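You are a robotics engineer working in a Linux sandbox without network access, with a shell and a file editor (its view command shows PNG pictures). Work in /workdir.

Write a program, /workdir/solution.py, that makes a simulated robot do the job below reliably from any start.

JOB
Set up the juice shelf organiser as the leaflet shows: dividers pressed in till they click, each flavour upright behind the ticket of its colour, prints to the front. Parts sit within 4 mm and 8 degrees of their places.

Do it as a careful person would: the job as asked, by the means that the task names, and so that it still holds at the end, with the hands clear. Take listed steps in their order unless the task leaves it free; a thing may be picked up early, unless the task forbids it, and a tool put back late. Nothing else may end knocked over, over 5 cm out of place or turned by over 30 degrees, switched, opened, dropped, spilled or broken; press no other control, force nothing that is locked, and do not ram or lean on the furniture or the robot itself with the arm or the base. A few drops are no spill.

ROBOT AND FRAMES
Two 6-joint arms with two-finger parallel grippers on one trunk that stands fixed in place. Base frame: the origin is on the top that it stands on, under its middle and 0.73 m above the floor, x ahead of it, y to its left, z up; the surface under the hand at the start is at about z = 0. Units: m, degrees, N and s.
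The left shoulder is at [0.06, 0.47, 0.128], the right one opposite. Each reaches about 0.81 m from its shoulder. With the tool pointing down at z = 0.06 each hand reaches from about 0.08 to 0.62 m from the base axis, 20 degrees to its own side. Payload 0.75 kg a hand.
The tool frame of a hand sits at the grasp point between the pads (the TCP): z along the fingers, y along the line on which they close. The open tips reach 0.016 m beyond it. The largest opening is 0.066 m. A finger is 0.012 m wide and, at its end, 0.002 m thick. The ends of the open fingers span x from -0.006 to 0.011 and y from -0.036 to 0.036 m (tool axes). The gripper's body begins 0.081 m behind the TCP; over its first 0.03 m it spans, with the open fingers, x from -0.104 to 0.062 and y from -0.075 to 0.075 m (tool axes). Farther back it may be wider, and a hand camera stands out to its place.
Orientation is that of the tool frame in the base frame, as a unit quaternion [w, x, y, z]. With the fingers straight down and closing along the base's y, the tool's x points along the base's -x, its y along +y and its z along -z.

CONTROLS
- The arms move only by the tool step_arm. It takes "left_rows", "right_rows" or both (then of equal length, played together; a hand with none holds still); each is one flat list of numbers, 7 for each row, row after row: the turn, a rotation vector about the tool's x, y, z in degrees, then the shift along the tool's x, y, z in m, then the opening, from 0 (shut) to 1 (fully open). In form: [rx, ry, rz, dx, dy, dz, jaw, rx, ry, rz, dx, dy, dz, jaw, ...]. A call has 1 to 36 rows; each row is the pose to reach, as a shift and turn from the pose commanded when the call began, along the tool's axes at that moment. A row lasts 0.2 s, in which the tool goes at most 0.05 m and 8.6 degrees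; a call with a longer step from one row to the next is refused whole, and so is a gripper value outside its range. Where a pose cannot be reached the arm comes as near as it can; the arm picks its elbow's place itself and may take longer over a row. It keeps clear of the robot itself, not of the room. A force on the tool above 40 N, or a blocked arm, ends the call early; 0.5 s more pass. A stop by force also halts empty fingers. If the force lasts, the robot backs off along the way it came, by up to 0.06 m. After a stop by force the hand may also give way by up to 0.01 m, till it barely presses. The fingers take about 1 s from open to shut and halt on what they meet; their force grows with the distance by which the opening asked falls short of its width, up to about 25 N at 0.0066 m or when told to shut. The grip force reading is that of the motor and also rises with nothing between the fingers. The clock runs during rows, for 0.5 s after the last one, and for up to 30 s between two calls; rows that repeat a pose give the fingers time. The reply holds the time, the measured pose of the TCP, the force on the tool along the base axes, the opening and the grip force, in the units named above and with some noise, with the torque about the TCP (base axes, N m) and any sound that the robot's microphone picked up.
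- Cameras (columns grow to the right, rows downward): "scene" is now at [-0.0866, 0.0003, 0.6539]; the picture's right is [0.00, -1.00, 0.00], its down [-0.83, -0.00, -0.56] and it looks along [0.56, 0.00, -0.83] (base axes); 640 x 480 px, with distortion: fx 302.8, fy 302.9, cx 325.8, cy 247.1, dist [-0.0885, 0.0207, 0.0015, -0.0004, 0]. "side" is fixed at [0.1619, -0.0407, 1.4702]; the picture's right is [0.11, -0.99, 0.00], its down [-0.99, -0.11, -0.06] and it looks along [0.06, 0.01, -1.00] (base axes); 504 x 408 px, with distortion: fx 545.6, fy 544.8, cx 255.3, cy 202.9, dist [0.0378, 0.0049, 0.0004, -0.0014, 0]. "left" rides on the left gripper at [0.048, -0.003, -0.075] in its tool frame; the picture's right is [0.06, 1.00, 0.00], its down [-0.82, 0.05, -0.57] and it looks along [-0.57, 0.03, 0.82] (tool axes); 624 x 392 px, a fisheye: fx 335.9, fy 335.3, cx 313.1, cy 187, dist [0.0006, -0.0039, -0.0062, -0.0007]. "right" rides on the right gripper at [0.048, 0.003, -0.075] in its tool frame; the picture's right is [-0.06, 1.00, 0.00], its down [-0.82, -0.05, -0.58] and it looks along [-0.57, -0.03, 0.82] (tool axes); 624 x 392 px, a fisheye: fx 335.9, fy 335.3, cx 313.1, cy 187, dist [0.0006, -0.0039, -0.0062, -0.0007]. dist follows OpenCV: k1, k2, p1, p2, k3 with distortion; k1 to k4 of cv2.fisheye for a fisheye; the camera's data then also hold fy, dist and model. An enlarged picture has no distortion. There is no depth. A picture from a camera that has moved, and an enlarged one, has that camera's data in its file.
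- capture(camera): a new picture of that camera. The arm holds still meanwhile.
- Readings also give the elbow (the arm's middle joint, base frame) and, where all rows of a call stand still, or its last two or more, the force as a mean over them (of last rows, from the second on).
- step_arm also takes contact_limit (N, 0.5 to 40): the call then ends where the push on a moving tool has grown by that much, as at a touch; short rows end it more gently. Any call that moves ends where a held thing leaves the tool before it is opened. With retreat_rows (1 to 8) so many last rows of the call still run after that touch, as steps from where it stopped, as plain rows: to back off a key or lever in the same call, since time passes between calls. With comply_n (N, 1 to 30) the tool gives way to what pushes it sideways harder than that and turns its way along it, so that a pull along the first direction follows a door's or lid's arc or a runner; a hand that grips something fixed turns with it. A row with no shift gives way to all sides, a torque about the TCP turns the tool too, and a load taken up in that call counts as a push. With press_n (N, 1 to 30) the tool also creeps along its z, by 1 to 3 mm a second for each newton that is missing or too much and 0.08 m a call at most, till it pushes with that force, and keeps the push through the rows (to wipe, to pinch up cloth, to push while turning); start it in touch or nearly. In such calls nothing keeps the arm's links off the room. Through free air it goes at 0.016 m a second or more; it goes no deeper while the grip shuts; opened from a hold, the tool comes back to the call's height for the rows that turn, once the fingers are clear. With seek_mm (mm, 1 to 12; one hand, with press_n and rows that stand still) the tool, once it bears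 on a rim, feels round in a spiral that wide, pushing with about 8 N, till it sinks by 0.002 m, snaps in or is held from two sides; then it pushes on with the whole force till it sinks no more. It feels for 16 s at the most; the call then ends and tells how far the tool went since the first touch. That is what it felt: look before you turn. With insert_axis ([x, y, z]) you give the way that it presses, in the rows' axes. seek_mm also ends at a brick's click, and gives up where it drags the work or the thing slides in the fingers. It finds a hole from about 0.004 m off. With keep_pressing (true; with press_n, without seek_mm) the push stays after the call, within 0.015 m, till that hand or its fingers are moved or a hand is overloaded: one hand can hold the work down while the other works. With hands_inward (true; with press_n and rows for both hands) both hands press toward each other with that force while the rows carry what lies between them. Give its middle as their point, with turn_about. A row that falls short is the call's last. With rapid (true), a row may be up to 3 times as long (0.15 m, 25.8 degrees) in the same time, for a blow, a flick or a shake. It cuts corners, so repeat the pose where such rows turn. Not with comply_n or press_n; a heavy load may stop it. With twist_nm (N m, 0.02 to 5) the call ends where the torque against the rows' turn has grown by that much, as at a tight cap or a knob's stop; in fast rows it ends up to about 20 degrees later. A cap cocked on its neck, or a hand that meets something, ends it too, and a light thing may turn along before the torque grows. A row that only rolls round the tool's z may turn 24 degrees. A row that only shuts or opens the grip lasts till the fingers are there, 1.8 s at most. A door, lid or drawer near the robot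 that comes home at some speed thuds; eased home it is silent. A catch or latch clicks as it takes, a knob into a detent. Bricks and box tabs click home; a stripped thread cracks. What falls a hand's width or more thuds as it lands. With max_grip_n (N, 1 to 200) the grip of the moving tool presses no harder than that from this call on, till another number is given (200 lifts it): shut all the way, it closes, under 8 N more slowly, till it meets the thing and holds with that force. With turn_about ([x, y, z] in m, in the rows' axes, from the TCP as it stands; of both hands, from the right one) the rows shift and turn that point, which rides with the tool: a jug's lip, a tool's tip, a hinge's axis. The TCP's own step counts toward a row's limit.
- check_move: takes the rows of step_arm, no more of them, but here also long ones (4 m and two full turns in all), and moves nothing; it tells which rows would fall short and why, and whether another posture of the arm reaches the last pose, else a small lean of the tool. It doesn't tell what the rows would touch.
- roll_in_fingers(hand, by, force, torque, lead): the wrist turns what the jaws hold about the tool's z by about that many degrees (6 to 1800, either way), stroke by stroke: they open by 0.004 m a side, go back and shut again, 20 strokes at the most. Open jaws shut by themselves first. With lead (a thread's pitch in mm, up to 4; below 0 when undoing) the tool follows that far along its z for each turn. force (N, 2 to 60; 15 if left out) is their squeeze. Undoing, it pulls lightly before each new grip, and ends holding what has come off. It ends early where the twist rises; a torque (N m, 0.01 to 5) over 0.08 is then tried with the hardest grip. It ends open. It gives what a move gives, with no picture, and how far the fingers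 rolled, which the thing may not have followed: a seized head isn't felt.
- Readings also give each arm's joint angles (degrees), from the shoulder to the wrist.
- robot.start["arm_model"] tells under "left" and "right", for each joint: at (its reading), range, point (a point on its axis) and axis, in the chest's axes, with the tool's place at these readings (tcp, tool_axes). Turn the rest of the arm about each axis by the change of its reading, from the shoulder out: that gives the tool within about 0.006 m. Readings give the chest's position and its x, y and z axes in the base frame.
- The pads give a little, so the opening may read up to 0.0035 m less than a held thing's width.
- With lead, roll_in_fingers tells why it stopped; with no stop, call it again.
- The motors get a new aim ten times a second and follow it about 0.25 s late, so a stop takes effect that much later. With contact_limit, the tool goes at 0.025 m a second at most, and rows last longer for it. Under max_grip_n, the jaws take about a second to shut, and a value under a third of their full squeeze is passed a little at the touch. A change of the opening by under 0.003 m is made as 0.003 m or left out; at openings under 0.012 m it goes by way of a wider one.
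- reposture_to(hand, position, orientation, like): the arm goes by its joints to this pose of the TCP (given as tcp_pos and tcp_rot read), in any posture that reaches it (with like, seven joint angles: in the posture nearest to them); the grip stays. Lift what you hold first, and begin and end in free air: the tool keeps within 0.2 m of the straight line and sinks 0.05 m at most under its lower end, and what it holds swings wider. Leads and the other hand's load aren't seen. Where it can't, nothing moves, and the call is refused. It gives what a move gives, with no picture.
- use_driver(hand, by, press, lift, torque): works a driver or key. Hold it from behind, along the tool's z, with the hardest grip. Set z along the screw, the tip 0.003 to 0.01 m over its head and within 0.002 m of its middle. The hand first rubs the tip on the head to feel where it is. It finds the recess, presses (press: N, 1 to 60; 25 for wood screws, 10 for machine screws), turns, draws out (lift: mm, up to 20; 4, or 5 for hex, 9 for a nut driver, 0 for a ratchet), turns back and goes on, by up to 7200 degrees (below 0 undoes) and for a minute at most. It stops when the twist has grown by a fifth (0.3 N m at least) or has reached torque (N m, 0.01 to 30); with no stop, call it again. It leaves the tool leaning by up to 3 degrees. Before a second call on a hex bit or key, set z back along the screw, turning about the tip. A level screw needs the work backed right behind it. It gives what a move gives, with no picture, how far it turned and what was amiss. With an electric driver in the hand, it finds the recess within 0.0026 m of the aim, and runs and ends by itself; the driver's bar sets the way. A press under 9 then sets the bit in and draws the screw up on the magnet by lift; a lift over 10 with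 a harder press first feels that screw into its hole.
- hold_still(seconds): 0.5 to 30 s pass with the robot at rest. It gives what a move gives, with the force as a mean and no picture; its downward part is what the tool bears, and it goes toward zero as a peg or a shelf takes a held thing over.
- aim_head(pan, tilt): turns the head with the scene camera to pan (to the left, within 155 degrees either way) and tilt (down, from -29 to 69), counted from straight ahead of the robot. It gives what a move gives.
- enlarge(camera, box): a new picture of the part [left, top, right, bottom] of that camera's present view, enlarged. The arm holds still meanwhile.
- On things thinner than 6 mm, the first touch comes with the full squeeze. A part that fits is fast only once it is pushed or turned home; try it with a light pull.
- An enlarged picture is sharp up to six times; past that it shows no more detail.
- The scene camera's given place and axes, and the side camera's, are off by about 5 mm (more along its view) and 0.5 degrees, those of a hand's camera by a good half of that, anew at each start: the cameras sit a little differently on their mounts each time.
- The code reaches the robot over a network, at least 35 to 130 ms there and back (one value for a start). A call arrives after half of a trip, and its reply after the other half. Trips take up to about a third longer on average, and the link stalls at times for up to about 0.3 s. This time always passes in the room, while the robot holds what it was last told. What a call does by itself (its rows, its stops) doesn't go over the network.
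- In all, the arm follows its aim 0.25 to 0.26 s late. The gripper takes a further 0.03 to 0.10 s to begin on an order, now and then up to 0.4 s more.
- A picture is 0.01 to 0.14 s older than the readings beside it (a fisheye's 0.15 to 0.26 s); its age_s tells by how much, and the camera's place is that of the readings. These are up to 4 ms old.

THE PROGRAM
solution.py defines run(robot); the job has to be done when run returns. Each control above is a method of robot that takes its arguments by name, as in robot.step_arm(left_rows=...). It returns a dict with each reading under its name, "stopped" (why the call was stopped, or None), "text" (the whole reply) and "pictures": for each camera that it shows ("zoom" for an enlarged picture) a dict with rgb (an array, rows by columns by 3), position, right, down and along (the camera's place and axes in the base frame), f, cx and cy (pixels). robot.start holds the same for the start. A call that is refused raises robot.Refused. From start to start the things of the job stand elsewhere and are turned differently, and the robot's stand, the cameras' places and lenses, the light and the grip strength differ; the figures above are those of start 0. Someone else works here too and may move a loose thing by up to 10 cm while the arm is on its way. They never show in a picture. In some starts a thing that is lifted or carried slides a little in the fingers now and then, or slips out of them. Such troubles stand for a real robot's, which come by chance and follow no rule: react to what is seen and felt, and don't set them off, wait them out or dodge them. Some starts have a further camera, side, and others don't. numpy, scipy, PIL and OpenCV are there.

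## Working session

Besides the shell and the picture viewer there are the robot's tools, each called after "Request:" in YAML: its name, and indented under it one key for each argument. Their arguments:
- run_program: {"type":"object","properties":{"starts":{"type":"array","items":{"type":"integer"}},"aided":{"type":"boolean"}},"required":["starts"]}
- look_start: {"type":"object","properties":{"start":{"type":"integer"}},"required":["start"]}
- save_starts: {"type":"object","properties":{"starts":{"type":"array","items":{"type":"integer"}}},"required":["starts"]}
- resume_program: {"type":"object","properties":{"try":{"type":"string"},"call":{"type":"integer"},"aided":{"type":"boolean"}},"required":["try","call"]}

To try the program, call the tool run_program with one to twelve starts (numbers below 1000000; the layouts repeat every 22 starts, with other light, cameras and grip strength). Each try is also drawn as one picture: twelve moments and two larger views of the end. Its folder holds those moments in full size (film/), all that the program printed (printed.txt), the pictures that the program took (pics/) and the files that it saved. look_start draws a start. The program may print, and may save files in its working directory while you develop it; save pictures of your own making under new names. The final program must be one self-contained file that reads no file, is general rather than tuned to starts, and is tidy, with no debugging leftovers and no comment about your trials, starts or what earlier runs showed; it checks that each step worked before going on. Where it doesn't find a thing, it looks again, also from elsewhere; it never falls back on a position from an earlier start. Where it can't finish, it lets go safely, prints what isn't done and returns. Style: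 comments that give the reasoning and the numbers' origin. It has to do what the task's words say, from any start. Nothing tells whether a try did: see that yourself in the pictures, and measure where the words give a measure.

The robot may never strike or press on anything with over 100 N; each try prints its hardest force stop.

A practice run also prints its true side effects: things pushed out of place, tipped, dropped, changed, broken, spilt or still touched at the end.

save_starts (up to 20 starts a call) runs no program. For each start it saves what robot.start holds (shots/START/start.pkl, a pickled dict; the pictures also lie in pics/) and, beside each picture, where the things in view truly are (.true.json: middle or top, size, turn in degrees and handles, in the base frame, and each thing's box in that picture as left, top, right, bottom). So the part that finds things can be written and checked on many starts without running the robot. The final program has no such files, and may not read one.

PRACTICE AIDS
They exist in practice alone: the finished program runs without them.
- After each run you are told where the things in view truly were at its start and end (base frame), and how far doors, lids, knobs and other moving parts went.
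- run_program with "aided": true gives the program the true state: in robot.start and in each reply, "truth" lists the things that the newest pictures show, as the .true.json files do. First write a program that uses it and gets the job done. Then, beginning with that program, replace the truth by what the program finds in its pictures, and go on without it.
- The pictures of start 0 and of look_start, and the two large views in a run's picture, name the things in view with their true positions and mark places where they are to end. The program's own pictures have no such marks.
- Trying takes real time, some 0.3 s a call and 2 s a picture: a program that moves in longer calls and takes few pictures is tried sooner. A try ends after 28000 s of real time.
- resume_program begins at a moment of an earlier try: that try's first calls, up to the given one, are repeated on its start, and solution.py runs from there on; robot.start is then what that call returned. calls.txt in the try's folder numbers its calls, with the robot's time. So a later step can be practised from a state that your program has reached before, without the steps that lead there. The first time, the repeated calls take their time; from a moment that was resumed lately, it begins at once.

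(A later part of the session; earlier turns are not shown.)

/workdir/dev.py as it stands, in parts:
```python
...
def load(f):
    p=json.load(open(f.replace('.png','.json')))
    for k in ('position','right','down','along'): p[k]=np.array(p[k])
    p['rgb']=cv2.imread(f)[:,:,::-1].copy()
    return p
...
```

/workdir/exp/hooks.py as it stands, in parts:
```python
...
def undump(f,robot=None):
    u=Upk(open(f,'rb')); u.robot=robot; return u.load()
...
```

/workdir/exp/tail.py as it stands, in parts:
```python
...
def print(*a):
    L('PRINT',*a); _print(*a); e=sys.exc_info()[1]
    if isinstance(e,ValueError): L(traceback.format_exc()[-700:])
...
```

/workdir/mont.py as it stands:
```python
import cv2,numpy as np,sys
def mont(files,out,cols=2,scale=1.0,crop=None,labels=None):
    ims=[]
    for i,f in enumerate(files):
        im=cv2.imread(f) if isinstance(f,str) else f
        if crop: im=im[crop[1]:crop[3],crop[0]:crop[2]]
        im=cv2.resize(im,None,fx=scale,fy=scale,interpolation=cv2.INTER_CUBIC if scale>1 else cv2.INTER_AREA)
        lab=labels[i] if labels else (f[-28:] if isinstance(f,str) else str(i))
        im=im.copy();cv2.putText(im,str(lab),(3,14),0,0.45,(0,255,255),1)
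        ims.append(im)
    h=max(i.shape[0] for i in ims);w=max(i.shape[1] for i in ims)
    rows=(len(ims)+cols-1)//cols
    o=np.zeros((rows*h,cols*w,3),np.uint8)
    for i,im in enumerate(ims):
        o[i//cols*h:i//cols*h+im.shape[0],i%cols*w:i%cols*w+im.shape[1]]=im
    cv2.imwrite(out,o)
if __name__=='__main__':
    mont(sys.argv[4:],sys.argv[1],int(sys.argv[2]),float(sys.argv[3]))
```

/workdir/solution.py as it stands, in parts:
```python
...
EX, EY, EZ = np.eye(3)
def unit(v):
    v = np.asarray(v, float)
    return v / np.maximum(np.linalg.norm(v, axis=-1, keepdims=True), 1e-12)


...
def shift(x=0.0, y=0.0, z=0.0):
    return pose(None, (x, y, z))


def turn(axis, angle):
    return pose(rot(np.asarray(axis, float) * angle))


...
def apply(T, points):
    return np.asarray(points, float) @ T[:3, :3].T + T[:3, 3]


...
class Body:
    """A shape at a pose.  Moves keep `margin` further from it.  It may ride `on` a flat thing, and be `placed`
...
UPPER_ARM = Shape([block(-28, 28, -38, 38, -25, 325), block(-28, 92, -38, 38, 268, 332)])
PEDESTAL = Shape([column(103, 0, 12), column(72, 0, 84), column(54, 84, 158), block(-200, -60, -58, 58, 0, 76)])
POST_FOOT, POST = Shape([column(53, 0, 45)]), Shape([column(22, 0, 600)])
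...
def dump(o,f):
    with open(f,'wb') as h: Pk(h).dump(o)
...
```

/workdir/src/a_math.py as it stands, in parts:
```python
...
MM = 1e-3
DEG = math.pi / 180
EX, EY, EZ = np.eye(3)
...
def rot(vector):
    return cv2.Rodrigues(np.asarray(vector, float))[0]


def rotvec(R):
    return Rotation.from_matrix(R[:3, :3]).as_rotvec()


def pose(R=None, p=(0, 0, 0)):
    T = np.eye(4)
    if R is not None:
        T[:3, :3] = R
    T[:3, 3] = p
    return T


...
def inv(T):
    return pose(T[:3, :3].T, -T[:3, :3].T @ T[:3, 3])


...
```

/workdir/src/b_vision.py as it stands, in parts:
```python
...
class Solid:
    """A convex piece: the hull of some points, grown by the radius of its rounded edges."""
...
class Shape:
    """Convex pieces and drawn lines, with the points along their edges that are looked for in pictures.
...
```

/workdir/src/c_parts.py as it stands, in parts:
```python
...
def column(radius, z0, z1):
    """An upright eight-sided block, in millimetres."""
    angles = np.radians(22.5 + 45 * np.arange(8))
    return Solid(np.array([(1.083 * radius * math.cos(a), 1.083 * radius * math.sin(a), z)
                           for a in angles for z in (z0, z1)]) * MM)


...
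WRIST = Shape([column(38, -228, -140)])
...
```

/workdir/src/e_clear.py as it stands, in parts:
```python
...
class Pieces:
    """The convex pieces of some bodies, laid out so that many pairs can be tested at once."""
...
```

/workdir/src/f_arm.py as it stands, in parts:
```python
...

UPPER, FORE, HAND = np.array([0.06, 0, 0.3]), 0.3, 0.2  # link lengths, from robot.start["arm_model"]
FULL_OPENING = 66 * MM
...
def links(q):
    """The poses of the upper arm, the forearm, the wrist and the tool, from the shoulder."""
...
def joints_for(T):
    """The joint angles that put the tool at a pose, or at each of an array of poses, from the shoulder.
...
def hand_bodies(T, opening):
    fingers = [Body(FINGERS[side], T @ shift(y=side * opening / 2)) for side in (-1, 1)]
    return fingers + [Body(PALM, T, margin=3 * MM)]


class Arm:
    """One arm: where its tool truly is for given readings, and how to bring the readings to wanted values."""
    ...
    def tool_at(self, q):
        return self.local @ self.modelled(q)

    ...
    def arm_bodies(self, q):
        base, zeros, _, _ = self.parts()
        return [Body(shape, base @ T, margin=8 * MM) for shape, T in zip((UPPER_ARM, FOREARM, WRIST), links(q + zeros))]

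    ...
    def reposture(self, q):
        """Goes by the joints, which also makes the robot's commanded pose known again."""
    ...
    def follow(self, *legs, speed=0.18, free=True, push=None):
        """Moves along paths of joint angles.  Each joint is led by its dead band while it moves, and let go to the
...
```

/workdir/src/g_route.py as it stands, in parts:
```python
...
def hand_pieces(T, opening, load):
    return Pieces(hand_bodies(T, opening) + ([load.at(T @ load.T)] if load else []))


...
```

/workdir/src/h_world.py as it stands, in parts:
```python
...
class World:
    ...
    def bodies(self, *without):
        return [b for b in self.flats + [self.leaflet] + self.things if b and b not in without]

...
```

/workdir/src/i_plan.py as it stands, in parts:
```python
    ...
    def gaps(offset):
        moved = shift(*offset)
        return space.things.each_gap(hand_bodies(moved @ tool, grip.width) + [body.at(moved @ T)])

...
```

View /workdir/v/a.jpg

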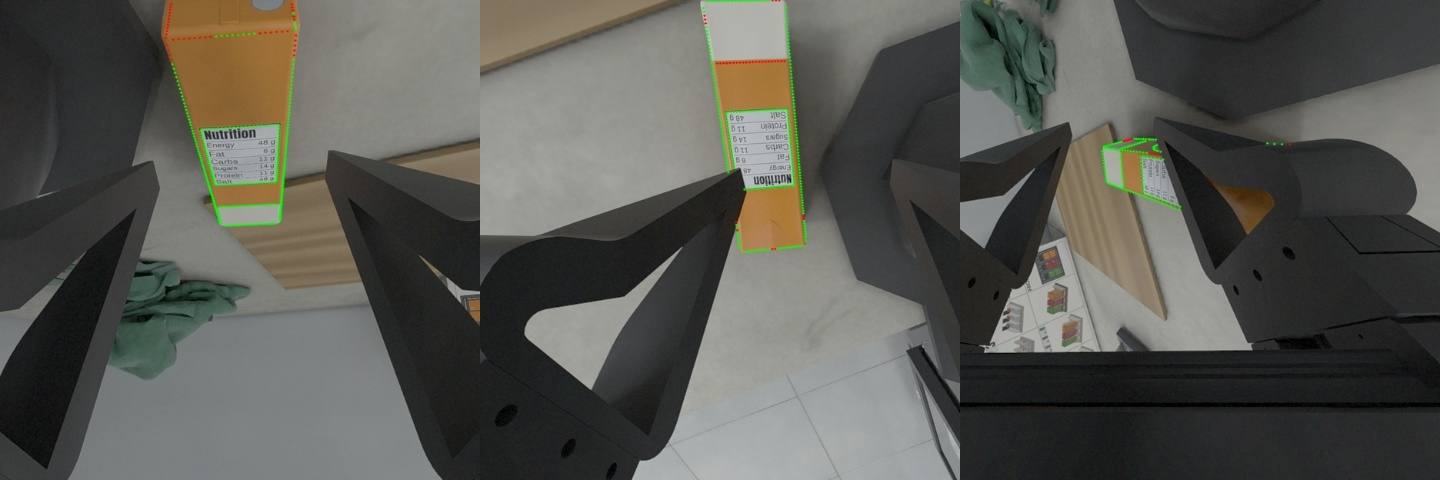

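View /workdir/runs/034_start45/film.png

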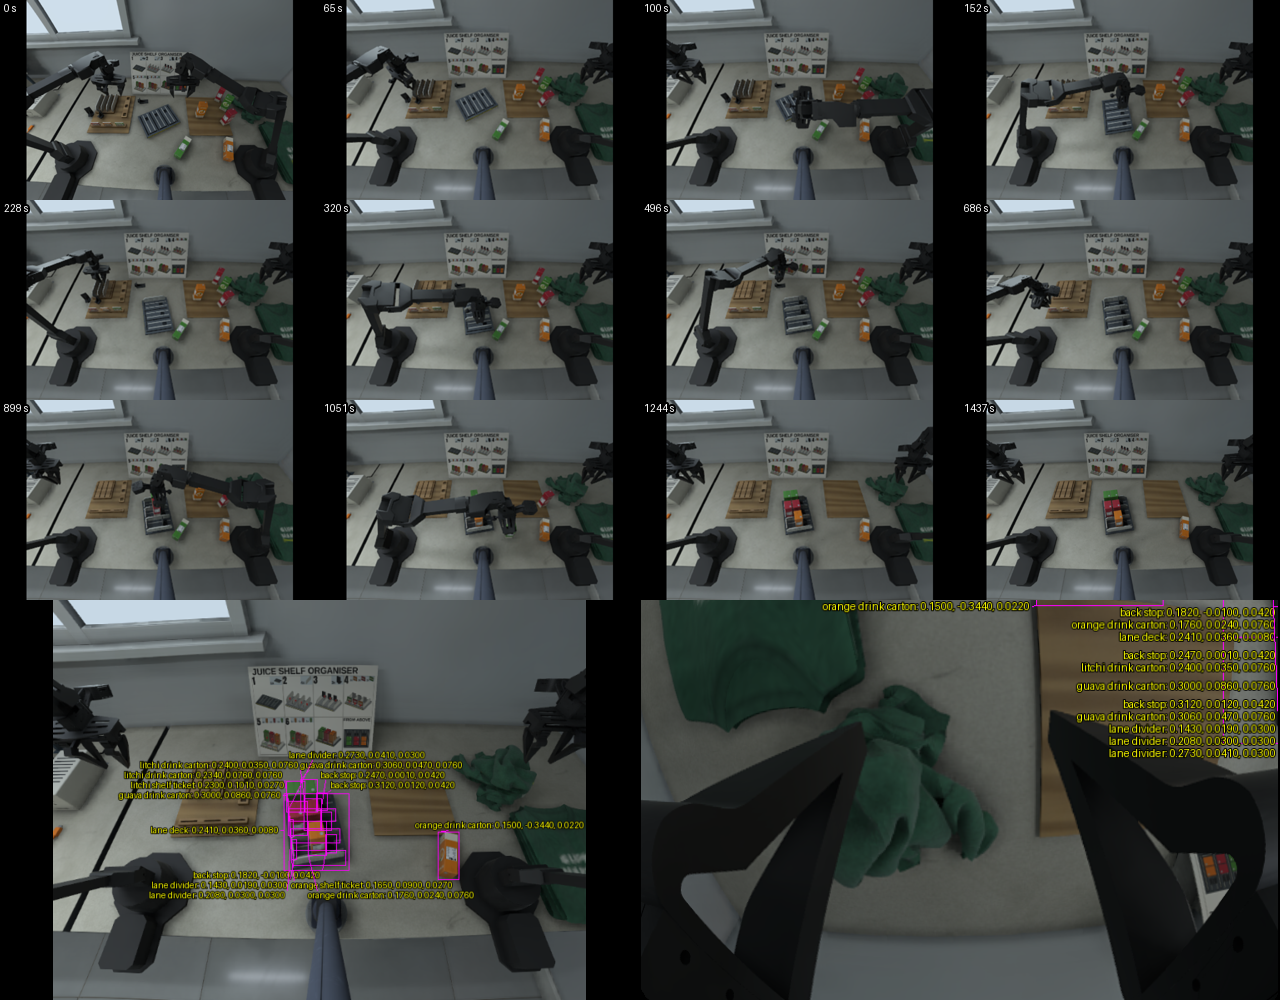

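```bash
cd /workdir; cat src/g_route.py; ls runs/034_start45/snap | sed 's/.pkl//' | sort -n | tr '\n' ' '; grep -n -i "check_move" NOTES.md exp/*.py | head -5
```

```text
# ------------------------------------------------------------------ ways through free air

TALLEST = 0.14  # a carton on the deck, with a little to spare


def hand_pieces(T, opening, load):
    return Pieces(hand_bodies(T, opening) + ([load.at(T @ load.T)] if load else []))


class Space:
    """What one arm has to keep clear of."""

    def __init__(self, arm, bodies):
        self.arm, self.things = arm, Pieces(bodies)
        self.pedestal = Pieces(arm.bodies()[:1])

    def hand_gap(self, T, opening, load=None):
        """The least gap of the hand, and of a load (a body in the tool's frame), from the things and the top."""
        pieces = hand_pieces(T, opening, load)
        return min(pieces.low[:, 2].min(), *(pieces.gaps(other, 0.03)[2].min(initial=0.03)
                                             for other in (self.things, self.pedestal)))

    def arm_gap(self, q):
        upper, fore, wrist = self.arm.arm_bodies(q)
        return min(self.things.gap([upper, fore, wrist]), self.pedestal.gap([wrist]), wrist.corners[:, 2].min())

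    def gap(self, q, opening, load=None):
        T, upper = self.arm.tool_at(q), self.arm.arm_bodies(q)[0]
        return min(self.hand_gap(T, opening, load), self.arm_gap(q), hand_pieces(T, opening, load).gap([upper]) + 0.015)

    def toll(self, path, length, opening, load, ends):
        """What a path costs for passing things by less than 26 mm, and its tightest posture.  It may not come within
        7 mm, which the tool strays by; near an end (place, gap) that has less, it only has to draw away."""
        toll, at, tightest = 0.0, 0.0, (math.inf, None)
        while at < length:
            q = np.array([np.interp(at / length, np.linspace(0, 1, len(path)), column) for column in np.transpose(path)])
            gap, place = self.gap(q, opening, load), self.arm.tool_at(q)[:3, 3]
            if gap < min([7 * MM] + [least + 0.1 * math.dist(place, end) - MM for end, least in ends]):
                return math.inf, q
            step = max(4 * MM, 0.7 * gap)
            toll += 15 * step * (max(0, 0.026 - gap) / 0.02) ** 2
            at, tightest = at + step, min(tightest, (gap, q), key=lambda t: t[0])
        return toll, tightest[1]

    def stopovers(self, q, opening, load):
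        """A posture and others above and beside it, each with the height of the lowest point of hand and load.
        Where the arm is too short, the tool leans outward, but not so far that a carton would swing."""
        T = self.arm.tool_at(q)
        lowest = hand_pieces(T, opening, load).low[:, 2].min()
        inward = unit((self.arm.shoulder - T)[:3, 3] * [1, 1, 0])
        steps = [0 * EZ] + [rot(EZ * angle * DEG) @ inward * distance
                            for distance in (0.025, 0.055, 0.11) for angle in (0, -45, 45, -90, 90, 180)]
        found = [(q, lowest)]
        for height in sorted({max(lowest, z) for z in (0, 0.1, TALLEST + 0.015, TALLEST + 0.04, TALLEST + 0.1)}):
            for step in steps[int(height == lowest):]:
                for lean in (0, 6, 13):
                    there = self.arm.joints(nudge(T, np.r_[step + (height - lowest) * EZ, np.cross(EZ, inward) * lean * DEG]))
                    if there is not None and np.abs(there - q).max() < 70 * DEG:
                        found.append((there, height))
                        break
        return found

    def route(self, start, goal, opening, load=None):
        """Legs of a clear path between two postures, or None.  The cheapest way by the stopovers around both is sought
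        over and over, and its legs are tried as they come up."""
        out, back = (self.stopovers(q, opening, load) for q in (start, goal))
        nodes, heights = (np.array(column) for column in zip(*out, *back))
        tools = np.array([self.arm.tool_at(q) for q in nodes])
        steps, turns = tools[None, :, :3, 3] - tools[:, None, :3, 3], nodes[None] - nodes[:, None]
        lengths = np.linalg.norm(steps, axis=2) + 0.15 * np.abs(turns).max(2) + 1e-6
        # Things may have been moved, but none is taller than a carton, so a long way is safest above that height.
        low = np.clip((TALLEST + 0.04 - np.minimum.outer(heights, heights)) / 0.06, 0, 1)
        costs = 0.06 + lengths + 4 * low * np.linalg.norm(steps[..., :2], axis=2)
        ends = [(tools[k, :3, 3], self.gap(nodes[k], opening, load)) for k in (0, len(out))]
        legs, untried = {}, np.ones_like(costs)
        while len(legs) < 200:
            # The more legs have been tried, the less is hoped of the others.
            before = dijkstra(costs + 0.015 * len(legs) * untried, indices=0, return_predecessors=True)[1]
            way, j = [], len(out)
            while before[j] >= 0:
                way, j = [(before[j], j)] + way, before[j]
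            if all(leg in legs for leg in way):
                return [legs[leg] for leg in way] or None
            i, j = next(leg for leg in way if leg not in legs)
            if j != len(out) and self.gap(nodes[j], opening, load) < min(7 * MM, *(gap for _, gap in ends)):
                costs[:, j] = math.inf
                continue
            straight = (i < len(out)) == (j < len(out)) and self.arm.line(tools[j], tools[i])
            legs[i, j], untried[i, j] = straight or [nodes[j]], 0
            toll, q = self.toll([nodes[i], *legs[i, j]], lengths[i, j], opening, load, ends)
            # Legs that pass the same tight place will fare no better.
            share = np.clip(((q - nodes)[:, None] * turns).sum(2) / ((turns ** 2).sum(2) + 1e-9), 0, 1)
            near = np.linalg.norm(nodes[:, None] + share[..., None] * turns - q, axis=2) < 3 * DEG
            costs += min(0.3, 0.3 * toll) * near * untried
            costs[i, j] += toll
        return None
46 73 100 123 146 170 192 214 234 253 275 295 315 337 365 397 427 446 475 503 508 522 529 543 554 567 577 590 602 615 625 639 647 661 671 684 697 
```

```bash
cd /workdir; cat > exp/s5.py <<'E'
from dev import *
out=[]
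for n in (508,529,625,647):
    J=undump(f'/workdir/runs/034_start45/snap/{n}.pkl',None); W=J.world; arm=W.arms[1]
    qa=joints_for(inv(arm.shoulder)@arm.aim)
    print(n,'q',arm.q/DEG,'aim',qa/DEG,'zeros',arm.errors[:6]/DEG,arm.errors[6:9]/MM)
    print('   ',[l[:250] for l in arm.reply['text'].splitlines() if not re.match(r'(left|right|time|chest|head|truth)',l)] if (re:=__import__('re')) else 0)
    for nm,q in (('read',arm.q),('aim',qa)):
        T=arm.tool_at(q); up,fo,wr=arm.arm_bodies(q); ped=arm.bodies()[0]; H=hand_pieces(T,.055,None)
        g=lambda A,b:round(A.gaps(Pieces([b]),0.1)[2].min(initial=.1)/MM)
        print('   ',nm,T[:3,3]/MM,'hand-ped',g(H,ped),'hand-upper',g(H,up),'wrist-ped',g(Pieces([wr]),ped),'wrist-upper',g(Pieces([wr]),up),'hand-fore',g(H,fo))
E
./py exp/s5.py
```

```text
508 q [106.02 -26.16 150.3  -26.73  74.52 136.06] aim [105.53 -25.63 151.39 -27.62  72.78 136.56] zeros [-0.48  0.55 -0.69  0.96 -0.02 -3.31] [-5.62 -3.33  0.54]
    []
    read [ 104.07 -335.5    83.98] hand-ped 13 hand-upper 35 wrist-ped 71 wrist-upper 99 hand-fore 13
    aim [ 107.27 -335.93   78.22] hand-ped 9 hand-upper 31 wrist-ped 67 wrist-upper 94 hand-fore 14
529 q [103.04 -26.18 149.29 -22.95  76.16 -50.85] aim [101.97 -22.63 153.03 -25.57  70.08 -48.24] zeros [-0.48  0.55 -0.69  0.96 -0.02 -3.31] [-5.62 -3.33  0.54]
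    []
    read [  98.75 -341.56   83.81] hand-ped 16 hand-upper 35 wrist-ped 76 wrist-upper 100 hand-fore 15
    aim [ 107.64 -346.05   59.87] hand-ped 8 hand-upper 27 wrist-ped 59 wrist-upper 87 hand-fore 18
625 q [ 93.71  -7.98 149.47 -31.49  82.14  52.06] aim [ 94.13  -5.28 155.36 -32.34  78.61  53.33] zeros [-0.48  0.55 -0.69  0.96 -0.02 -3.31] [-5.62 -3.33  0.54]
    ['stops so far: 1, the hardest at 42 N', 'stopped in row 3 (right hand): the force on the tool passed its limit at 42 N (the readings are from after the stop); the commanded pose is now the measured one']
    read [ 150.9  -375.05   71.29] hand-ped 30 hand-upper 54 wrist-ped 79 wrist-upper 100 hand-fore 9
    aim [ 153.63 -405.83   54.34] hand-ped 6 hand-upper 26 wrist-ped 53 wrist-upper 75 hand-fore 12
647 q [ 90.02 -26.89 150.54 -22.24  69.14 -61.65] aim [ 88.72 -25.51 152.29 -23.05  65.41 -61.15] zeros [-0.48  0.55 -0.69  0.96 -0.02 -3.31] [-5.62 -3.33  0.54]
    ['stops so far: 1, the hardest at 42 N']
    read [ 122.35 -339.17   73.19] hand-ped 16 hand-upper 41 wrist-ped 67 wrist-upper 99 hand-fore 19
    aim [ 125.97 -340.04   61.25] hand-ped 16 hand-upper 35 wrist-ped 56 wrist-upper 92 hand-fore 21
```

```bash
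cd /workdir; cp solution.py /tmp/dev_build.py; cat src/a_math.py src/b_vision.py src/c_parts.py src/d_find.py src/e_clear.py src/f_arm.py > solution.py; cat >> solution.py <<'E'

def run(robot):
    arm=Arm(robot,'right')
    print([np.round(r) for r in robot.start['arm_model']['right']['range']] if 'range' in robot.start['arm_model']['right'] else robot.start['arm_model']['right'].keys())
    def chk(q):
        T=arm.shoulder@links(np.radians(q))[3]; D=inv(arm.aim)@T
        try: r=robot.check_move(right_rows=[float(x) for x in (*rotvec(D)/DEG,*D[:3,3],0.83)]); return r['text'][:330].replace('\n',' | ')
        except robot.Refused as e: return 'REF '+str(e)[:200]
    arm.reposture(np.radians([60,-30,120,0,80,0]))
    for q in ([105.53,-25.63,151.39,-27.62,72.78,136.56],[101.97,-22.63,153.03,-25.57,70.08,-48.24],[94.13,-5.28,155.36,-32.34,78.61,53.33],[88.72,-25.51,152.29,-23.05,65.41,-61.15]):
        print(q,chk(q))
    arm.reposture(np.radians([60,-60,130,0,50,0]))
    for e in (140,146,150,154,158,162,166):
        q=[60,-60,e,0,50,0]
        c=chk(q)
        try: arm.follow([np.radians(q)],speed=.05)
        except Trouble as t: print(t); break
        print(e,np.round(arm.q/DEG,1),np.round(arm.read[:3,3],3),arm.reply['right_force'],c[:200])
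E
python3 -c "import ast;ast.parse(open('/workdir/solution.py').read())"
```

```text
(no output)
```

Request:
run_program:
  starts: [23]
  aided: true

```text
start 23: the program ran to its end; ended at 23 s after 20 calls; force stops 0; side effects: none; picture: runs/035_start23/film.png
truly, at the start (base frame, m): lane deck middle [0.32, 0.041, 0.008], turned -61.0 degrees; back stop middle [0.471, 0.161, 0.014], turned 8.0 degrees; back stop middle [0.344, 0.497, 0.036], turned 119.0 degrees; back stop middle [0.327, 0.419, 0.044], turned 66.0 degrees; guava shelf ticket middle [0.266, 0.272, 0.031], turned -88.0 degrees; litchi shelf ticket middle [0.261, 0.422, 0.031], turned -88.0 degrees; orange shelf ticket middle [0.264, 0.347, 0.031], turned -88.0 degrees; guava drink carton middle [0.14, -0.096, 0.024], turned -26.0 degrees; litchi drink carton middle [0.31, -0.376, 0.068], turned -68.0 degrees; orange drink carton middle [0.135, -0.342, 0.024], turned -16.0 degrees; guava drink carton middle [0.42, -0.4, 0.068], turned 52.0 degrees; litchi drink carton middle [0.501, -0.381, 0.068], turned -36.0 degrees; orange drink carton middle [0.361, -0.221, 0.068], turned -91.0 degrees; lane divider middle [0.43, 0.457, 0.034], turned -88.0 degrees; lane divider middle [0.431, 0.421, 0.034], turned -88.0 degrees; lane divider middle [0.433, 0.385, 0.034], turned -88.0 degrees
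truly, at the end (base frame, m): lane deck middle [0.32, 0.041, 0.008], turned -61.0 degrees; back stop middle [0.471, 0.161, 0.014], turned 8.0 degrees; back stop middle [0.344, 0.497, 0.036], turned 119.0 degrees; back stop middle [0.327, 0.419, 0.044], turned 66.0 degrees; guava shelf ticket middle [0.266, 0.272, 0.031], turned -88.0 degrees; litchi shelf ticket middle [0.261, 0.422, 0.031], turned -88.0 degrees; orange shelf ticket middle [0.264, 0.347, 0.031], turned -88.0 degrees; guava drink carton middle [0.14, -0.096, 0.024], turned -26.0 degrees; litchi drink carton middle [0.31, -0.376, 0.068], turned -68.0 degrees; orange drink carton middle [0.135, -0.342, 0.024], turned -16.0 degrees; guava drink carton middle [0.42, -0.4, 0.068], turned 52.0 degrees; litchi drink carton middle [0.501, -0.381, 0.068], turned -36.0 degrees; orange drink carton middle [0.361, -0.221, 0.068], turned -91.0 degrees; lane divider middle [0.43, 0.457, 0.034], turned -88.0 degrees; lane divider middle [0.431, 0.421, 0.034], turned -88.0 degrees; lane divider middle [0.433, 0.385, 0.034], turned -88.0 degrees
[array([-175.,  175.]), array([-104.,   70.]), array([0., 0.]), array([  2., 178.]), array([-175.,  175.]), array([-105.,  126.]), array([-175.,  175.])]
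[105.53, -25.63, 151.39, -27.62, 72.78, 136.56] right hand would fall short: row 1 (row 1: the arm would meet the robot's body; short by 0.007 m and 3.0 degrees; no clear posture reaches the last pose from here; it does with the tool turned by [-12.0, 4.0, -8.0] degrees about the base axes)
[101.97, -22.63, 153.03, -25.57, 70.08, -48.24] right hand would fall short: row 1 (row 1: the arm would meet the robot's body; short by 0.027 m and 15.0 degrees; no clear posture reaches the last pose from here)
[94.13, -5.28, 155.36, -32.34, 78.61, 53.33] right hand would fall short: row 1 (row 1: the arm would meet the robot's body; short by 0.039 m and 10.0 degrees; no clear posture reaches the last pose from here)
[88.72, -25.51, 152.29, -23.05, 65.41, -61.15] right hand would fall short: row 1 (row 1: the arm would meet the robot's body; short by 0.014 m and 8.0 degrees; no clear posture reaches the last pose from here)
140 [ 60.4 -60.3 140.1  -0.4  49.8   0.4] [ 0.169 -0.28   0.254] [-2.1, -2.0, -3.9] every row is in reach
146 [ 60.3 -59.5 146.2  -0.4  49.9   0.3] [ 0.164 -0.289  0.204] [2.1, 3.0, -0.9] every row is in reach
150 [ 59.8 -60.5 149.9   0.2  50.1  -0.4] [ 0.159 -0.298  0.179] [-2.5, 0.4, 0.4] every row is in reach
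154 [ 60.4 -60.1 154.   -0.6  49.8   0.8] [ 0.154 -0.308  0.147] [1.5, -1.9, 0.2] every row is in reach
158 [ 6.030e+01 -5.990e+01  1.579e+02 -1.000e-01  5.020e+01  6.000e-01] [ 0.146 -0.32   0.119] [-2.6, -1.1, 1.4] every row is in reach
162 [ 59.9 -60.  162.    0.2  50.   -0.4] [ 0.139 -0.334  0.091] [-1.5, -6.0, -1.4] every row is in reach
166 [ 61.1 -60.  165.6  -0.9  49.9   1.7] [ 0.131 -0.347  0.068] [3.3, 3.4, 1.8] right hand would fall short: row 1 (row 1: the arm would meet the robot's body; short by 0.004 m and 1.0 degrees; no clear posture reaches the last pose from here; it does with the tool turned by [-14
```

```bash
cd /workdir; cat src/a_math.py src/b_vision.py src/c_parts.py src/d_find.py src/e_clear.py src/f_arm.py > solution.py; cat >> solution.py <<'E'

def run(robot):
    import pickle
    arm=Arm(robot,'right'); rng=np.random.default_rng(0); out=[]
    left=Arm(robot,'left'); left.reposture(np.radians([30,-20,80,0,110,0]))
    def chk(Ts):
        rows=[float(x) for T in Ts for D in [inv(arm.aim)@T] for x in (*rotvec(D)/DEG,*D[:3,3],0.83)]
        try: return robot.check_move(right_rows=rows)['text']
        except robot.Refused as e: return 'REF '+str(e)[:200]
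    S=arm.shoulder[:3,3]
    for waist,roll in ((20,0),(20,90),(90,-90),(90,150),(125,0),(80,0),(80,90),(-20,-90)):
        arm.reposture(np.radians([waist,-10,100,0,90,roll])); T0=arm.aim.copy()
        post=waist==80
        for k in range(45):
            R=rot(np.r_[rng.normal(0,25*DEG,2),0])@rot(EZ*rng.uniform(-.3,.3))@T0[:3,:3]
            z=rng.choice([.02,.06,.1,.15,.2,.28])
            if post:
                a=rng.uniform(-80,30)*DEG; d=np.array([math.cos(a),math.sin(a),0]); A=pose(R,d*.22+z*EZ); B=pose(R,d*.02+z*EZ)
            else:
                a=(waist+rng.uniform(-15,15))*DEG; d=np.array([math.cos(a),math.sin(a),0]); c=S*[1,1,0]
                A=pose(R,c+d*.30+z*EZ); B=pose(R,c+d*.04+z*EZ)
            out.append((post,A,B,chk([A,B])))
    pickle.dump((arm.shoulder,out),open('probe.pkl','wb'))
    for o in out[:3]: print(o[3][:300])
E
python3 -c "import ast;ast.parse(open('/workdir/solution.py').read())"
```

```text
(no output)
```

Request:
run_program:
  starts: [0]
  aided: true

```text
start 0: the program ran to its end; ended at 41 s after 369 calls; force stops 0; side effects: none; picture: runs/036_start0/film.png
truly, at the start (base frame, m): lane deck middle [0.378, 0.015, 0.008], turned 37.0 degrees; back stop middle [0.321, 0.454, 0.044], turned 106.0 degrees; back stop middle [0.451, 0.158, 0.014], turned 35.0 degrees; back stop middle [0.32, 0.297, 0.045], turned 70.0 degrees; guava shelf ticket middle [0.266, 0.273, 0.031], turned -90.0 degrees; litchi shelf ticket middle [0.265, 0.423, 0.031], turned -90.0 degrees; orange shelf ticket middle [0.265, 0.348, 0.031], turned -90.0 degrees; guava drink carton middle [0.114, -0.2, 0.06], turned -117.0 degrees; litchi drink carton middle [0.279, -0.282, 0.068], turned -147.0 degrees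; orange drink carton middle [0.262, -0.361, 0.068], turned 76.0 degrees; guava drink carton middle [0.374, -0.386, 0.068], turned 38.0 degrees; litchi drink carton middle [0.493, -0.357, 0.068], turned 26.0 degrees; orange drink carton middle [0.444, -0.262, 0.068], turned -56.0 degrees; lane divider middle [0.435, 0.454, 0.034], turned -90.0 degrees; lane divider middle [0.435, 0.418, 0.034], turned -90.0 degrees; lane divider middle [0.435, 0.382, 0.034], turned -90.0 degrees
truly, at the end (base frame, m): lane deck middle [0.378, 0.015, 0.008], turned 37.0 degrees; back stop middle [0.321, 0.454, 0.044], turned 106.0 degrees; back stop middle [0.451, 0.158, 0.014], turned 35.0 degrees; back stop middle [0.32, 0.297, 0.045], turned 70.0 degrees; guava shelf ticket middle [0.266, 0.273, 0.031], turned -90.0 degrees; litchi shelf ticket middle [0.265, 0.423, 0.031], turned -90.0 degrees; orange shelf ticket middle [0.265, 0.348, 0.031], turned -90.0 degrees; guava drink carton middle [0.114, -0.2, 0.06], turned -117.0 degrees; litchi drink carton middle [0.279, -0.282, 0.068], turned -147.0 degrees; orange drink carton middle [0.262, -0.361, 0.068], turned 76.0 degrees; guava drink carton middle [0.374, -0.386, 0.068], turned 38.0 degrees; litchi drink carton middle [0.493, -0.357, 0.068], turned 26.0 degrees; orange drink carton middle [0.444, -0.262, 0.068], turned -56.0 degrees; lane divider middle [0.435, 0.454, 0.034], turned -90.0 degrees; lane divider middle [0.435, 0.418, 0.034], turned -90.0 degrees; lane divider middle [0.435, 0.382, 0.034], turned -90.0 degrees
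right hand would fall short: row 2 (row 2: the arm would meet the robot's body; short by 0.118 m and 0.0 degrees; no clear posture reaches the last pose from here)
right hand would fall short: row 2 (row 2: the arm would meet the robot's body; short by 0.085 m and 0.0 degrees; no clear posture reaches the last pose from here)
right hand would fall short: row 2 (row 2: the arm would meet the robot's body; short by 0.081 m and 0.0 degrees; no clear posture reaches the last pose from here)
```

```bash
cd /workdir; cp /tmp/dev_build.py solution.py; cat > exp/s6.py <<'E'
from dev import *
import re,collections
S,out=pickle.load(open('/workdir/runs/036_start0/probe.pkl','rb'))
print(S[:3,3],collections.Counter(re.sub(r'[-\d.]+','#',o[3])[:110] for o in out).most_common(8))
B={0:[],1:[]}
for post,A,Bq,t in out:
    m=re.match(r"right hand would fall short: row 2 \(row 2: the arm would meet the robot's body; short by ([\d.]+) m and ([\d.]+) deg",t)
    if m and float(m[2])<1:
        B[int(post)].append(shift(*unit(A[:3,3]-Bq[:3,3])*float(m[1]))@Bq)
print(len(B[0]),len(B[1])); pickle.dump((S,B),open('/tmp/B.pkl','wb'))
ped=Pieces([Body(PEDESTAL,shift(*S[:2,3]),margin=3*MM)])
fixed=Pieces([Body(POST_FOOT, np.eye(4), margin=5 * MM), Body(POST, shift(x=6 * MM) @ turn(EY, -12 * DEG), margin=8 * MM)])
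for k in (0,1):
    rows=[]
    for T in B[k]:
        H=hand_pieces(T,.055,None); q=joints_for(inv(S)@T)
        up=Pieces([Body(UPPER_ARM,S@links(q)[0],margin=8*MM)])
        c=S[:2,3]*(1-k); rr=[np.linalg.norm(apply(T,-s*EZ)[:2]-c) for s in (0,.1,.2)]
        rows.append([T[2,3]/MM,*(np.array(rr)/MM),H.gaps(fixed if k else ped,.1)[2].min(initial=.1)/MM,H.gaps(up,.1)[2].min(initial=.1)/MM,q[2]/DEG])
    rows=np.array(rows)
    for z in sorted(set(np.round(rows[:,0]))):
        r=rows[np.round(rows[:,0])==z]; print(k,z,len(r),' '.join('%s %.0f/%.0f/%.0f'%(n,*np.percentile(r[:,i+1],[0,50,100])) for i,n in enumerate(['r0','r100','r200','gap','gapU','elb'])))
E
./py exp/s6.py
```

```text
[ 0.06 -0.47  0.13] [("right hand would fall short: row # (row #: the arm would meet the robot's body; short by # m and # degrees; no", 224), ('right hand would fall short: row # (row #: joint # at its end (# is at the shoulder); short by # m and # degre', 54), ('every row is in reach', 50), ('right hand would fall short: row #, # (row #: joint # at its end (# is at the shoulder); short by # m and # de', 18), ("right hand would fall short: row # (row #: the arm would meet the robot's body; short by # m and # degrees; an", 3), ("right hand would fall short: row #, # (row #: the arm can't take that pose from this posture; short by # m and", 3), ('right hand would fall short: row # (row #: joint #, # at its end (# is at the shoulder); short by # m and # de', 3), ("right hand would fall short: row # (row #: the arm can't take that pose from this posture; short by # m and # ", 3)]
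169 58
0 20.0 45 r0 115/172/266 r100 141/184/236 r200 99/190/334 gap -15/23/34 gapU 34/62/100 elb 123/152/171
0 60.0 35 r0 121/157/273 r100 120/164/214 r200 90/166/281 gap -9/25/43 gapU 10/46/89 elb 134/151/173
0 100.0 44 r0 97/128/192 r100 93/143/199 r200 59/161/286 gap -19/10/37 gapU -13/31/74 elb 133/147/165
0 150.0 35 r0 48/67/202 r100 41/94/153 r200 5/127/244 gap -34/-13/3 gapU -19/-1/15 elb 140/145/166
0 200.0 10 r0 47/69/111 r100 36/50/96 r200 37/62/157 gap 7/24/27 gapU 4/13/21 elb 139/140/147
1 20.0 8 r0 50/114/153 r100 91/107/131 r200 85/135/168 gap -26/-3/12 gapU 100/100/100 elb 56/96/120
1 60.0 17 r0 61/90/179 r100 64/95/142 r200 29/106/218 gap -20/-2/37 gapU 100/100/100 elb 54/100/124
1 100.0 12 r0 44/66/120 r100 54/89/137 r200 26/122/218 gap -15/7/18 gapU 100/100/100 elb 73/91/115
1 150.0 9 r0 37/43/127 r100 30/78/111 r200 15/113/189 gap -19/-2/6 gapU 100/100/100 elb 69/84/119
1 200.0 8 r0 27/64/119 r100 34/69/140 r200 48/126/187 gap -20/-12/0 gapU 100/100/100 elb 79/103/117
1 280.0 4 r0 31/40/70 r100 15/42/70 r200 71/101/154 gap -34/-27/-21 gapU 100/100/100 elb 54/84/100
```

```bash
cd /workdir; cat src/e_clear.py; cat > exp/s7.py <<'E'
from dev import *
S,B=pickle.load(open('/tmp/B.pkl','rb'))
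from scipy.optimize import least_squares
# hand as dense points
def pts(bodies): 
    out=[]
    for b in bodies:
        for s in b.shape.solids:
            c=apply(b.T,s.core); out+= [c]+[(c[:,None]*t+c[None]*(1-t)).reshape(-1,3) for t in (.25,.5)]
    return np.unique(np.round(np.vstack(out),4),axis=0)
Ts=[T for T in B[0] if T[2,3]<.12]
rows=[]
for T in Ts:
    P=pts(hand_bodies(np.eye(4),.055)); W=apply(T,P)-[*S[:2,3],0]
    r=np.hypot(W[:,0],W[:,1]); ok=W[:,2]<.16
    k=np.argmin(np.where(ok,r,9))
    ang=math.degrees(math.atan2(T[1,3]-S[1,3],T[0,3]-S[0,3]))
    rad=unit(np.r_[T[:2,3]-S[:2,3],0])
    rows.append((round(ang),round(T[2,3]/MM),round(np.linalg.norm(T[:2,3]-S[:2,3])/MM),round(math.degrees(math.asin(-T[:3,2]@rad))),*np.round(T[:3,:2].T@rad,1),round(r[k]/MM),round(W[k,2]/MM),*np.round(P[k]/MM)))
for r in sorted(rows,key=lambda r:(r[1],r[3]))[::3]: print(*r)
E
./py exp/s7.py
```

```text
# ------------------------------------------------------------------ clearances


def distinct(directions, count):
    """The directions without repeats or opposites, filled up with copies to `count`."""
    kept = []
    for d in directions:
        if all(abs(d @ other) < 0.9998 for other in kept):
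            kept.append(d)
    return np.resize(kept[:count], (count, 3))


@functools.lru_cache(maxsize=None)
def packed(shape):
    """For each piece of a shape 16 corners, then 8 face normals and 6 edge directions; and the pieces' radii."""
    rows = [np.vstack([np.resize(s.core, (16, 3)), distinct(s.planes[:, :3], 8),
                       distinct([unit(b - a) for a, b, _, _ in s.edges], 6)]) for s in shape.solids]
    return np.array(rows), np.array([s.radius for s in shape.solids])


class Pieces:
    """The convex pieces of some bodies, laid out so that many pairs can be tested at once."""

    def __init__(self, bodies):
        self.owners = [body for body in bodies for _ in body.shape.solids]
        self.rows = np.concatenate([packed(b.shape)[0] @ b.T[:3, :3].T for b in bodies] + [np.zeros((0, 30, 3))])
        self.rows[:, :16] += np.reshape([body.T[:3, 3] for body in self.owners], (-1, 1, 3))
        self.radius = np.concatenate([packed(b.shape)[1] + b.margin for b in bodies] + [np.zeros(0)])
        self.low = self.rows[:, :16].min(1) - self.radius[:, None]
        self.high = self.rows[:, :16].max(1) + self.radius[:, None]

    def gaps(self, other, within):
        """The pairs of pieces that may be nearer than `within`, and their gaps along the best parting axis."""
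        boxes = np.maximum(self.low[:, None] - other.high[None], other.low[None] - self.high[:, None]).max(2)
        i, j = np.nonzero(boxes < within)
        a, b = self.rows[i], other.rows[j]
        crossed = np.cross(a[:, 24:, None], b[:, None, 24:]).reshape(-1, 36, 3)
        crossed = unit(np.where((crossed ** 2).sum(2, keepdims=True) < 1e-8, EZ, crossed))
        axes = np.concatenate([a[:, 16:24], b[:, 16:24], crossed], 1).transpose(0, 2, 1)
        pa, pb = a[:, :16] @ axes, b[:, :16] @ axes
        gap = np.maximum(pa.min(1) - pb.max(1), pb.min(1) - pa.max(1)).max(1)
        return i, j, gap - self.radius[i] - other.radius[j]

    def gap(self, bodies, within=0.03):
        """The least gap between these pieces and the bodies, up to `within`; below zero where they overlap."""
        return Pieces(bodies).gaps(self, within)[2].min(initial=within)

    def each_gap(self, bodies, within=0.03):
        """The same for each of these pieces."""
        _, j, gap = Pieces(bodies).gaps(self, within)
        out = np.full(len(self.owners), within)
        np.minimum.at(out, j, gap)
        return out

    def near(self, bodies, within):
        """Those of the owners that are nearer to the bodies than `within`."""
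        _, j, gap = Pieces(bodies).gaps(self, within)
        return list({id(self.owners[k]): self.owners[k] for k in j[gap < within]}.values())
138 20 266 -53 -0.6 0.0 136 82 30.0 12.0 -140.0
30 20 232 -28 0.1 0.9 114 80 -28.0 -75.0 -106.0
-20 20 227 -25 -0.1 -0.9 113 85 22.0 75.0 -106.0
27 20 181 -18 -0.9 -0.2 107 60 62.0 9.0 -85.0
15 20 208 -14 0.2 1.0 107 106 -28.0 -75.0 -106.0
11 20 202 -12 0.1 1.0 106 107 -3.0 -75.0 -106.0
29 20 158 -5 -0.9 0.4 92 99 62.0 -9.0 -85.0
129 20 171 -2 -1.0 0.0 107 103 62.0 9.0 -85.0
88 20 176 3 0.9 0.4 110 89 -101.0 -23.0 -95.0
29 20 167 8 0.3 0.9 108 103 -16.0 -75.0 -80.0
35 20 132 12 -0.9 0.4 92 115 62.0 -9.0 -85.0
-15 20 164 16 -0.1 -1.0 115 118 -3.0 75.0 -80.0
98 20 155 20 -0.1 -0.9 112 122 22.0 75.0 -80.0
21 20 125 25 -0.9 -0.0 110 119 62.0 9.0 -85.0
-11 20 148 38 -0.3 -0.7 114 25 8.0 29.0 16.0
33 60 239 -55 -0.5 0.2 104 111 30.0 -23.0 -140.0
26 60 188 -18 0.1 0.9 81 138 -28.0 -75.0 -106.0
29 60 185 -14 -0.1 1.0 85 145 22.0 -75.0 -106.0
119 60 148 -9 -1.0 0.2 85 121 62.0 -9.0 -85.0
81 60 165 -7 0.7 0.7 81 155 -28.0 -75.0 -100.0
34 60 177 -4 0.2 1.0 94 139 -28.0 -75.0 -86.0
88 60 152 -1 0.9 0.5 52 155 -101.0 -23.0 -95.0
85 60 152 3 0.9 0.5 111 106 -27.0 -55.0 -50.0
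77 60 157 5 0.0 -1.0 89 150 -28.0 75.0 -80.0
16 60 164 8 -0.2 1.0 104 146 10.0 -75.0 -80.0
93 60 152 21 -0.1 -0.9 114 158 -3.0 75.0 -80.0
83 60 145 40 0.1 -0.8 113 67 -1.0 29.0 16.0
26 100 172 -38 0.1 0.8 46 138 -28.0 -75.0 -106.0
-15 100 159 -22 -0.2 -0.9 53 155 22.0 75.0 -93.0
26 100 158 -19 -0.0 0.9 63 159 -28.0 -75.0 -80.0
6 100 121 -13 -1.0 0.1 55 159 62.0 -9.0 -85.0
87 100 97 -6 0.9 0.5 46 157 -27.0 -55.0 -53.0
28 100 120 0 -1.0 0.2 80 159 51.0 -9.0 -74.0
97 100 152 2 -0.4 -0.9 93 149 28.0 55.0 -50.0
11 100 107 9 -0.0 1.0 60 158 0.0 -55.0 -50.0
83 100 141 11 0.3 -0.9 95 156 -27.0 55.0 -50.0
-29 100 109 14 -0.1 -1.0 68 144 9.0 51.0 -34.0
17 100 131 18 -0.9 0.2 113 73 8.0 -29.0 16.0
113 100 121 23 -0.9 -0.3 100 94 8.0 29.0 16.0
27 100 123 27 -0.9 0.2 106 103 8.0 -28.0 16.0
81 100 99 41 0.5 0.5 75 100 -1.0 -29.0 16.0
8 100 112 59 -0.2 0.5 83 117 8.0 -29.0 16.0
```

```bash
cd /workdir; cat > exp/s8.py <<'E'
from dev import *
S,B=pickle.load(open('/tmp/B.pkl','rb'))
from scipy.optimize import minimize
def hands(T):
    q=joints_for(inv(S)@T)
    return Pieces(hand_bodies(T,.055)), Pieces([Body(WRIST,S@links(q)[2],margin=8*MM)]), Pieces([Body(UPPER_ARM,S@links(q)[0],margin=8*MM)])
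H=[hands(T) for T in B[0]]
gU=np.array([h.gaps(u,.1)[2].min(initial=.1) for h,w,u in H])
def gaps(p):
    R1,z1,R2,z2=p
    sol=Solid(np.vstack([column(R1,0,z1).core[::1],column(R2,0,z2).core[1::2]])[ [*range(1,16,2),*range(16,24)] ])
    sh=Shape([column(R1,0,z1),sol]); P=Pieces([Body(sh,shift(*S[:2,3]))])
    return np.array([min(h.gaps(P,.1)[2].min(initial=.1),w.gaps(P,.1)[2].min(initial=.1)+.01) for h,w,u in H])/MM
def cost(p):
    g=np.minimum(gaps(p),gU/MM+15)
    return np.mean(np.where(g>0,3*g,-g).clip(0,40)[gU>.012])
r=minimize(cost,[112,100,80,158],method='Nelder-Mead',options=dict(maxfev=150,initial_simplex=np.array([112,100,80,158])+np.vstack([np.zeros(4),15*np.eye(4)])))
print(r.x,r.fun)
for p in (r.x,):
    g=gaps(p); m=gU>.012
    print(np.percentile(g[m],[0,10,25,50,75,90,95,100]), 'upper-limited',np.percentile(gU[g>6]/MM,[0,25,50,75,100]))
    for k in np.argsort(-np.minimum(g,gU/MM+15))[:8]: print(round(g[k]),round(gU[k]/MM),B[0][k][:3,3]/MM-S[:3,3]*[1e3,1e3,0],joints_for(inv(S)@B[0][k])/DEG)
E
time ./py exp/s8.py
```

```text
[111.9   90.29   0.04 233.25] 10.515786058574564
[-32.62 -18.5  -11.55  -5.26   0.05   4.03   5.79  21.77] upper-limited [ 8.16 12.89 18.3  49.34 67.21]
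22 18 [ 61.27  39.68 200.  ] [121.81 -61.24 141.37 -24.07 116.53  95.95]
19 19 [ 60.94  25.35 200.  ] [103.35 -66.32 140.09 -20.72 112.97  89.17]
16 14 [-10.64  56.   200.  ] [ 17.67 -66.01 139.64  18.13 114.63  82.08]
14 8 [ -8.39  56.38 200.  ] [  6.99 -60.97 140.39  18.91 118.46  76.53]
10 10 [ 48.27  19.35 200.  ] [-52.01 -64.29 139.    15.81 113.58 -80.71]
9 53 [-93.4   94.68 100.  ] [132.25 -40.56 149.01   1.65  72.19  -7.31]
7 67 [-97.09 145.6   60.  ] [166.19  -9.88 149.75 -38.6   71.34  71.  ]
7 48 [129.67 -81.2  100.  ] [-12.63 -34.97 147.5  -15.6   71.11 -80.61]
real	0m13.892s
user	0m13.800s
sys	0m0.084s
```

```bash
cd /workdir; cat > exp/s9.py <<'E'
from dev import *
S,B=pickle.load(open('/tmp/B.pkl','rb'))
from scipy.optimize import minimize
def hands(T):
    q=joints_for(inv(S)@T)
    return Pieces(hand_bodies(T,.055)), Pieces([Body(WRIST,S@links(q)[2],margin=8*MM)])
H=[hands(T) for T in B[1]]
post=Pieces([Body(POST, shift(x=6 * MM) @ turn(EY, -12 * DEG), margin=8 * MM)])
gP=np.array([min(h.gaps(post,.1)[2].min(initial=.1),w.gaps(post,.1)[2].min(initial=.1)) for h,w in H])/MM
def gaps(p):
    R1,z1,R2,z2=p
    sol=Solid(np.vstack([column(R1,0,z1).core[::1],column(R2,0,z2).core[1::2]])[ [*range(1,16,2),*range(16,24)] ])
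    sh=Shape([column(R1,0,z1),sol]); P=Pieces([Body(sh,np.eye(4))])
    return np.array([min(h.gaps(P,.1)[2].min(initial=.1),w.gaps(P,.1)[2].min(initial=.1)+.01) for h,w in H])/MM
def cost(p):
    g=np.minimum(gaps(p),gP)
    return np.mean(np.where(g>0,3*g,-g).clip(0,40))
r=minimize(cost,[65,70,30,158],method='Nelder-Mead',options=dict(maxfev=150,initial_simplex=np.array([65,70,30,158])+np.vstack([np.zeros(4),15*np.eye(4)])))
print(r.x,r.fun)
for p in (r.x,(58,45,1,46)):
    g=np.minimum(gaps(p),gP)
    print(np.percentile(g,[0,10,25,50,75,90,95,100]))
E
time ./py exp/s9.py
```

```text
[ 52.66  54.51  -0.29 163.03] 11.917069530110227
[-53.41 -25.25 -16.86  -7.83  -1.59   0.47   1.37  21.33]
[-53.41 -26.04 -16.86  -6.75   2.21  12.22  14.61  21.33]
real	0m7.160s
user	0m7.085s
sys	0m0.063s
```

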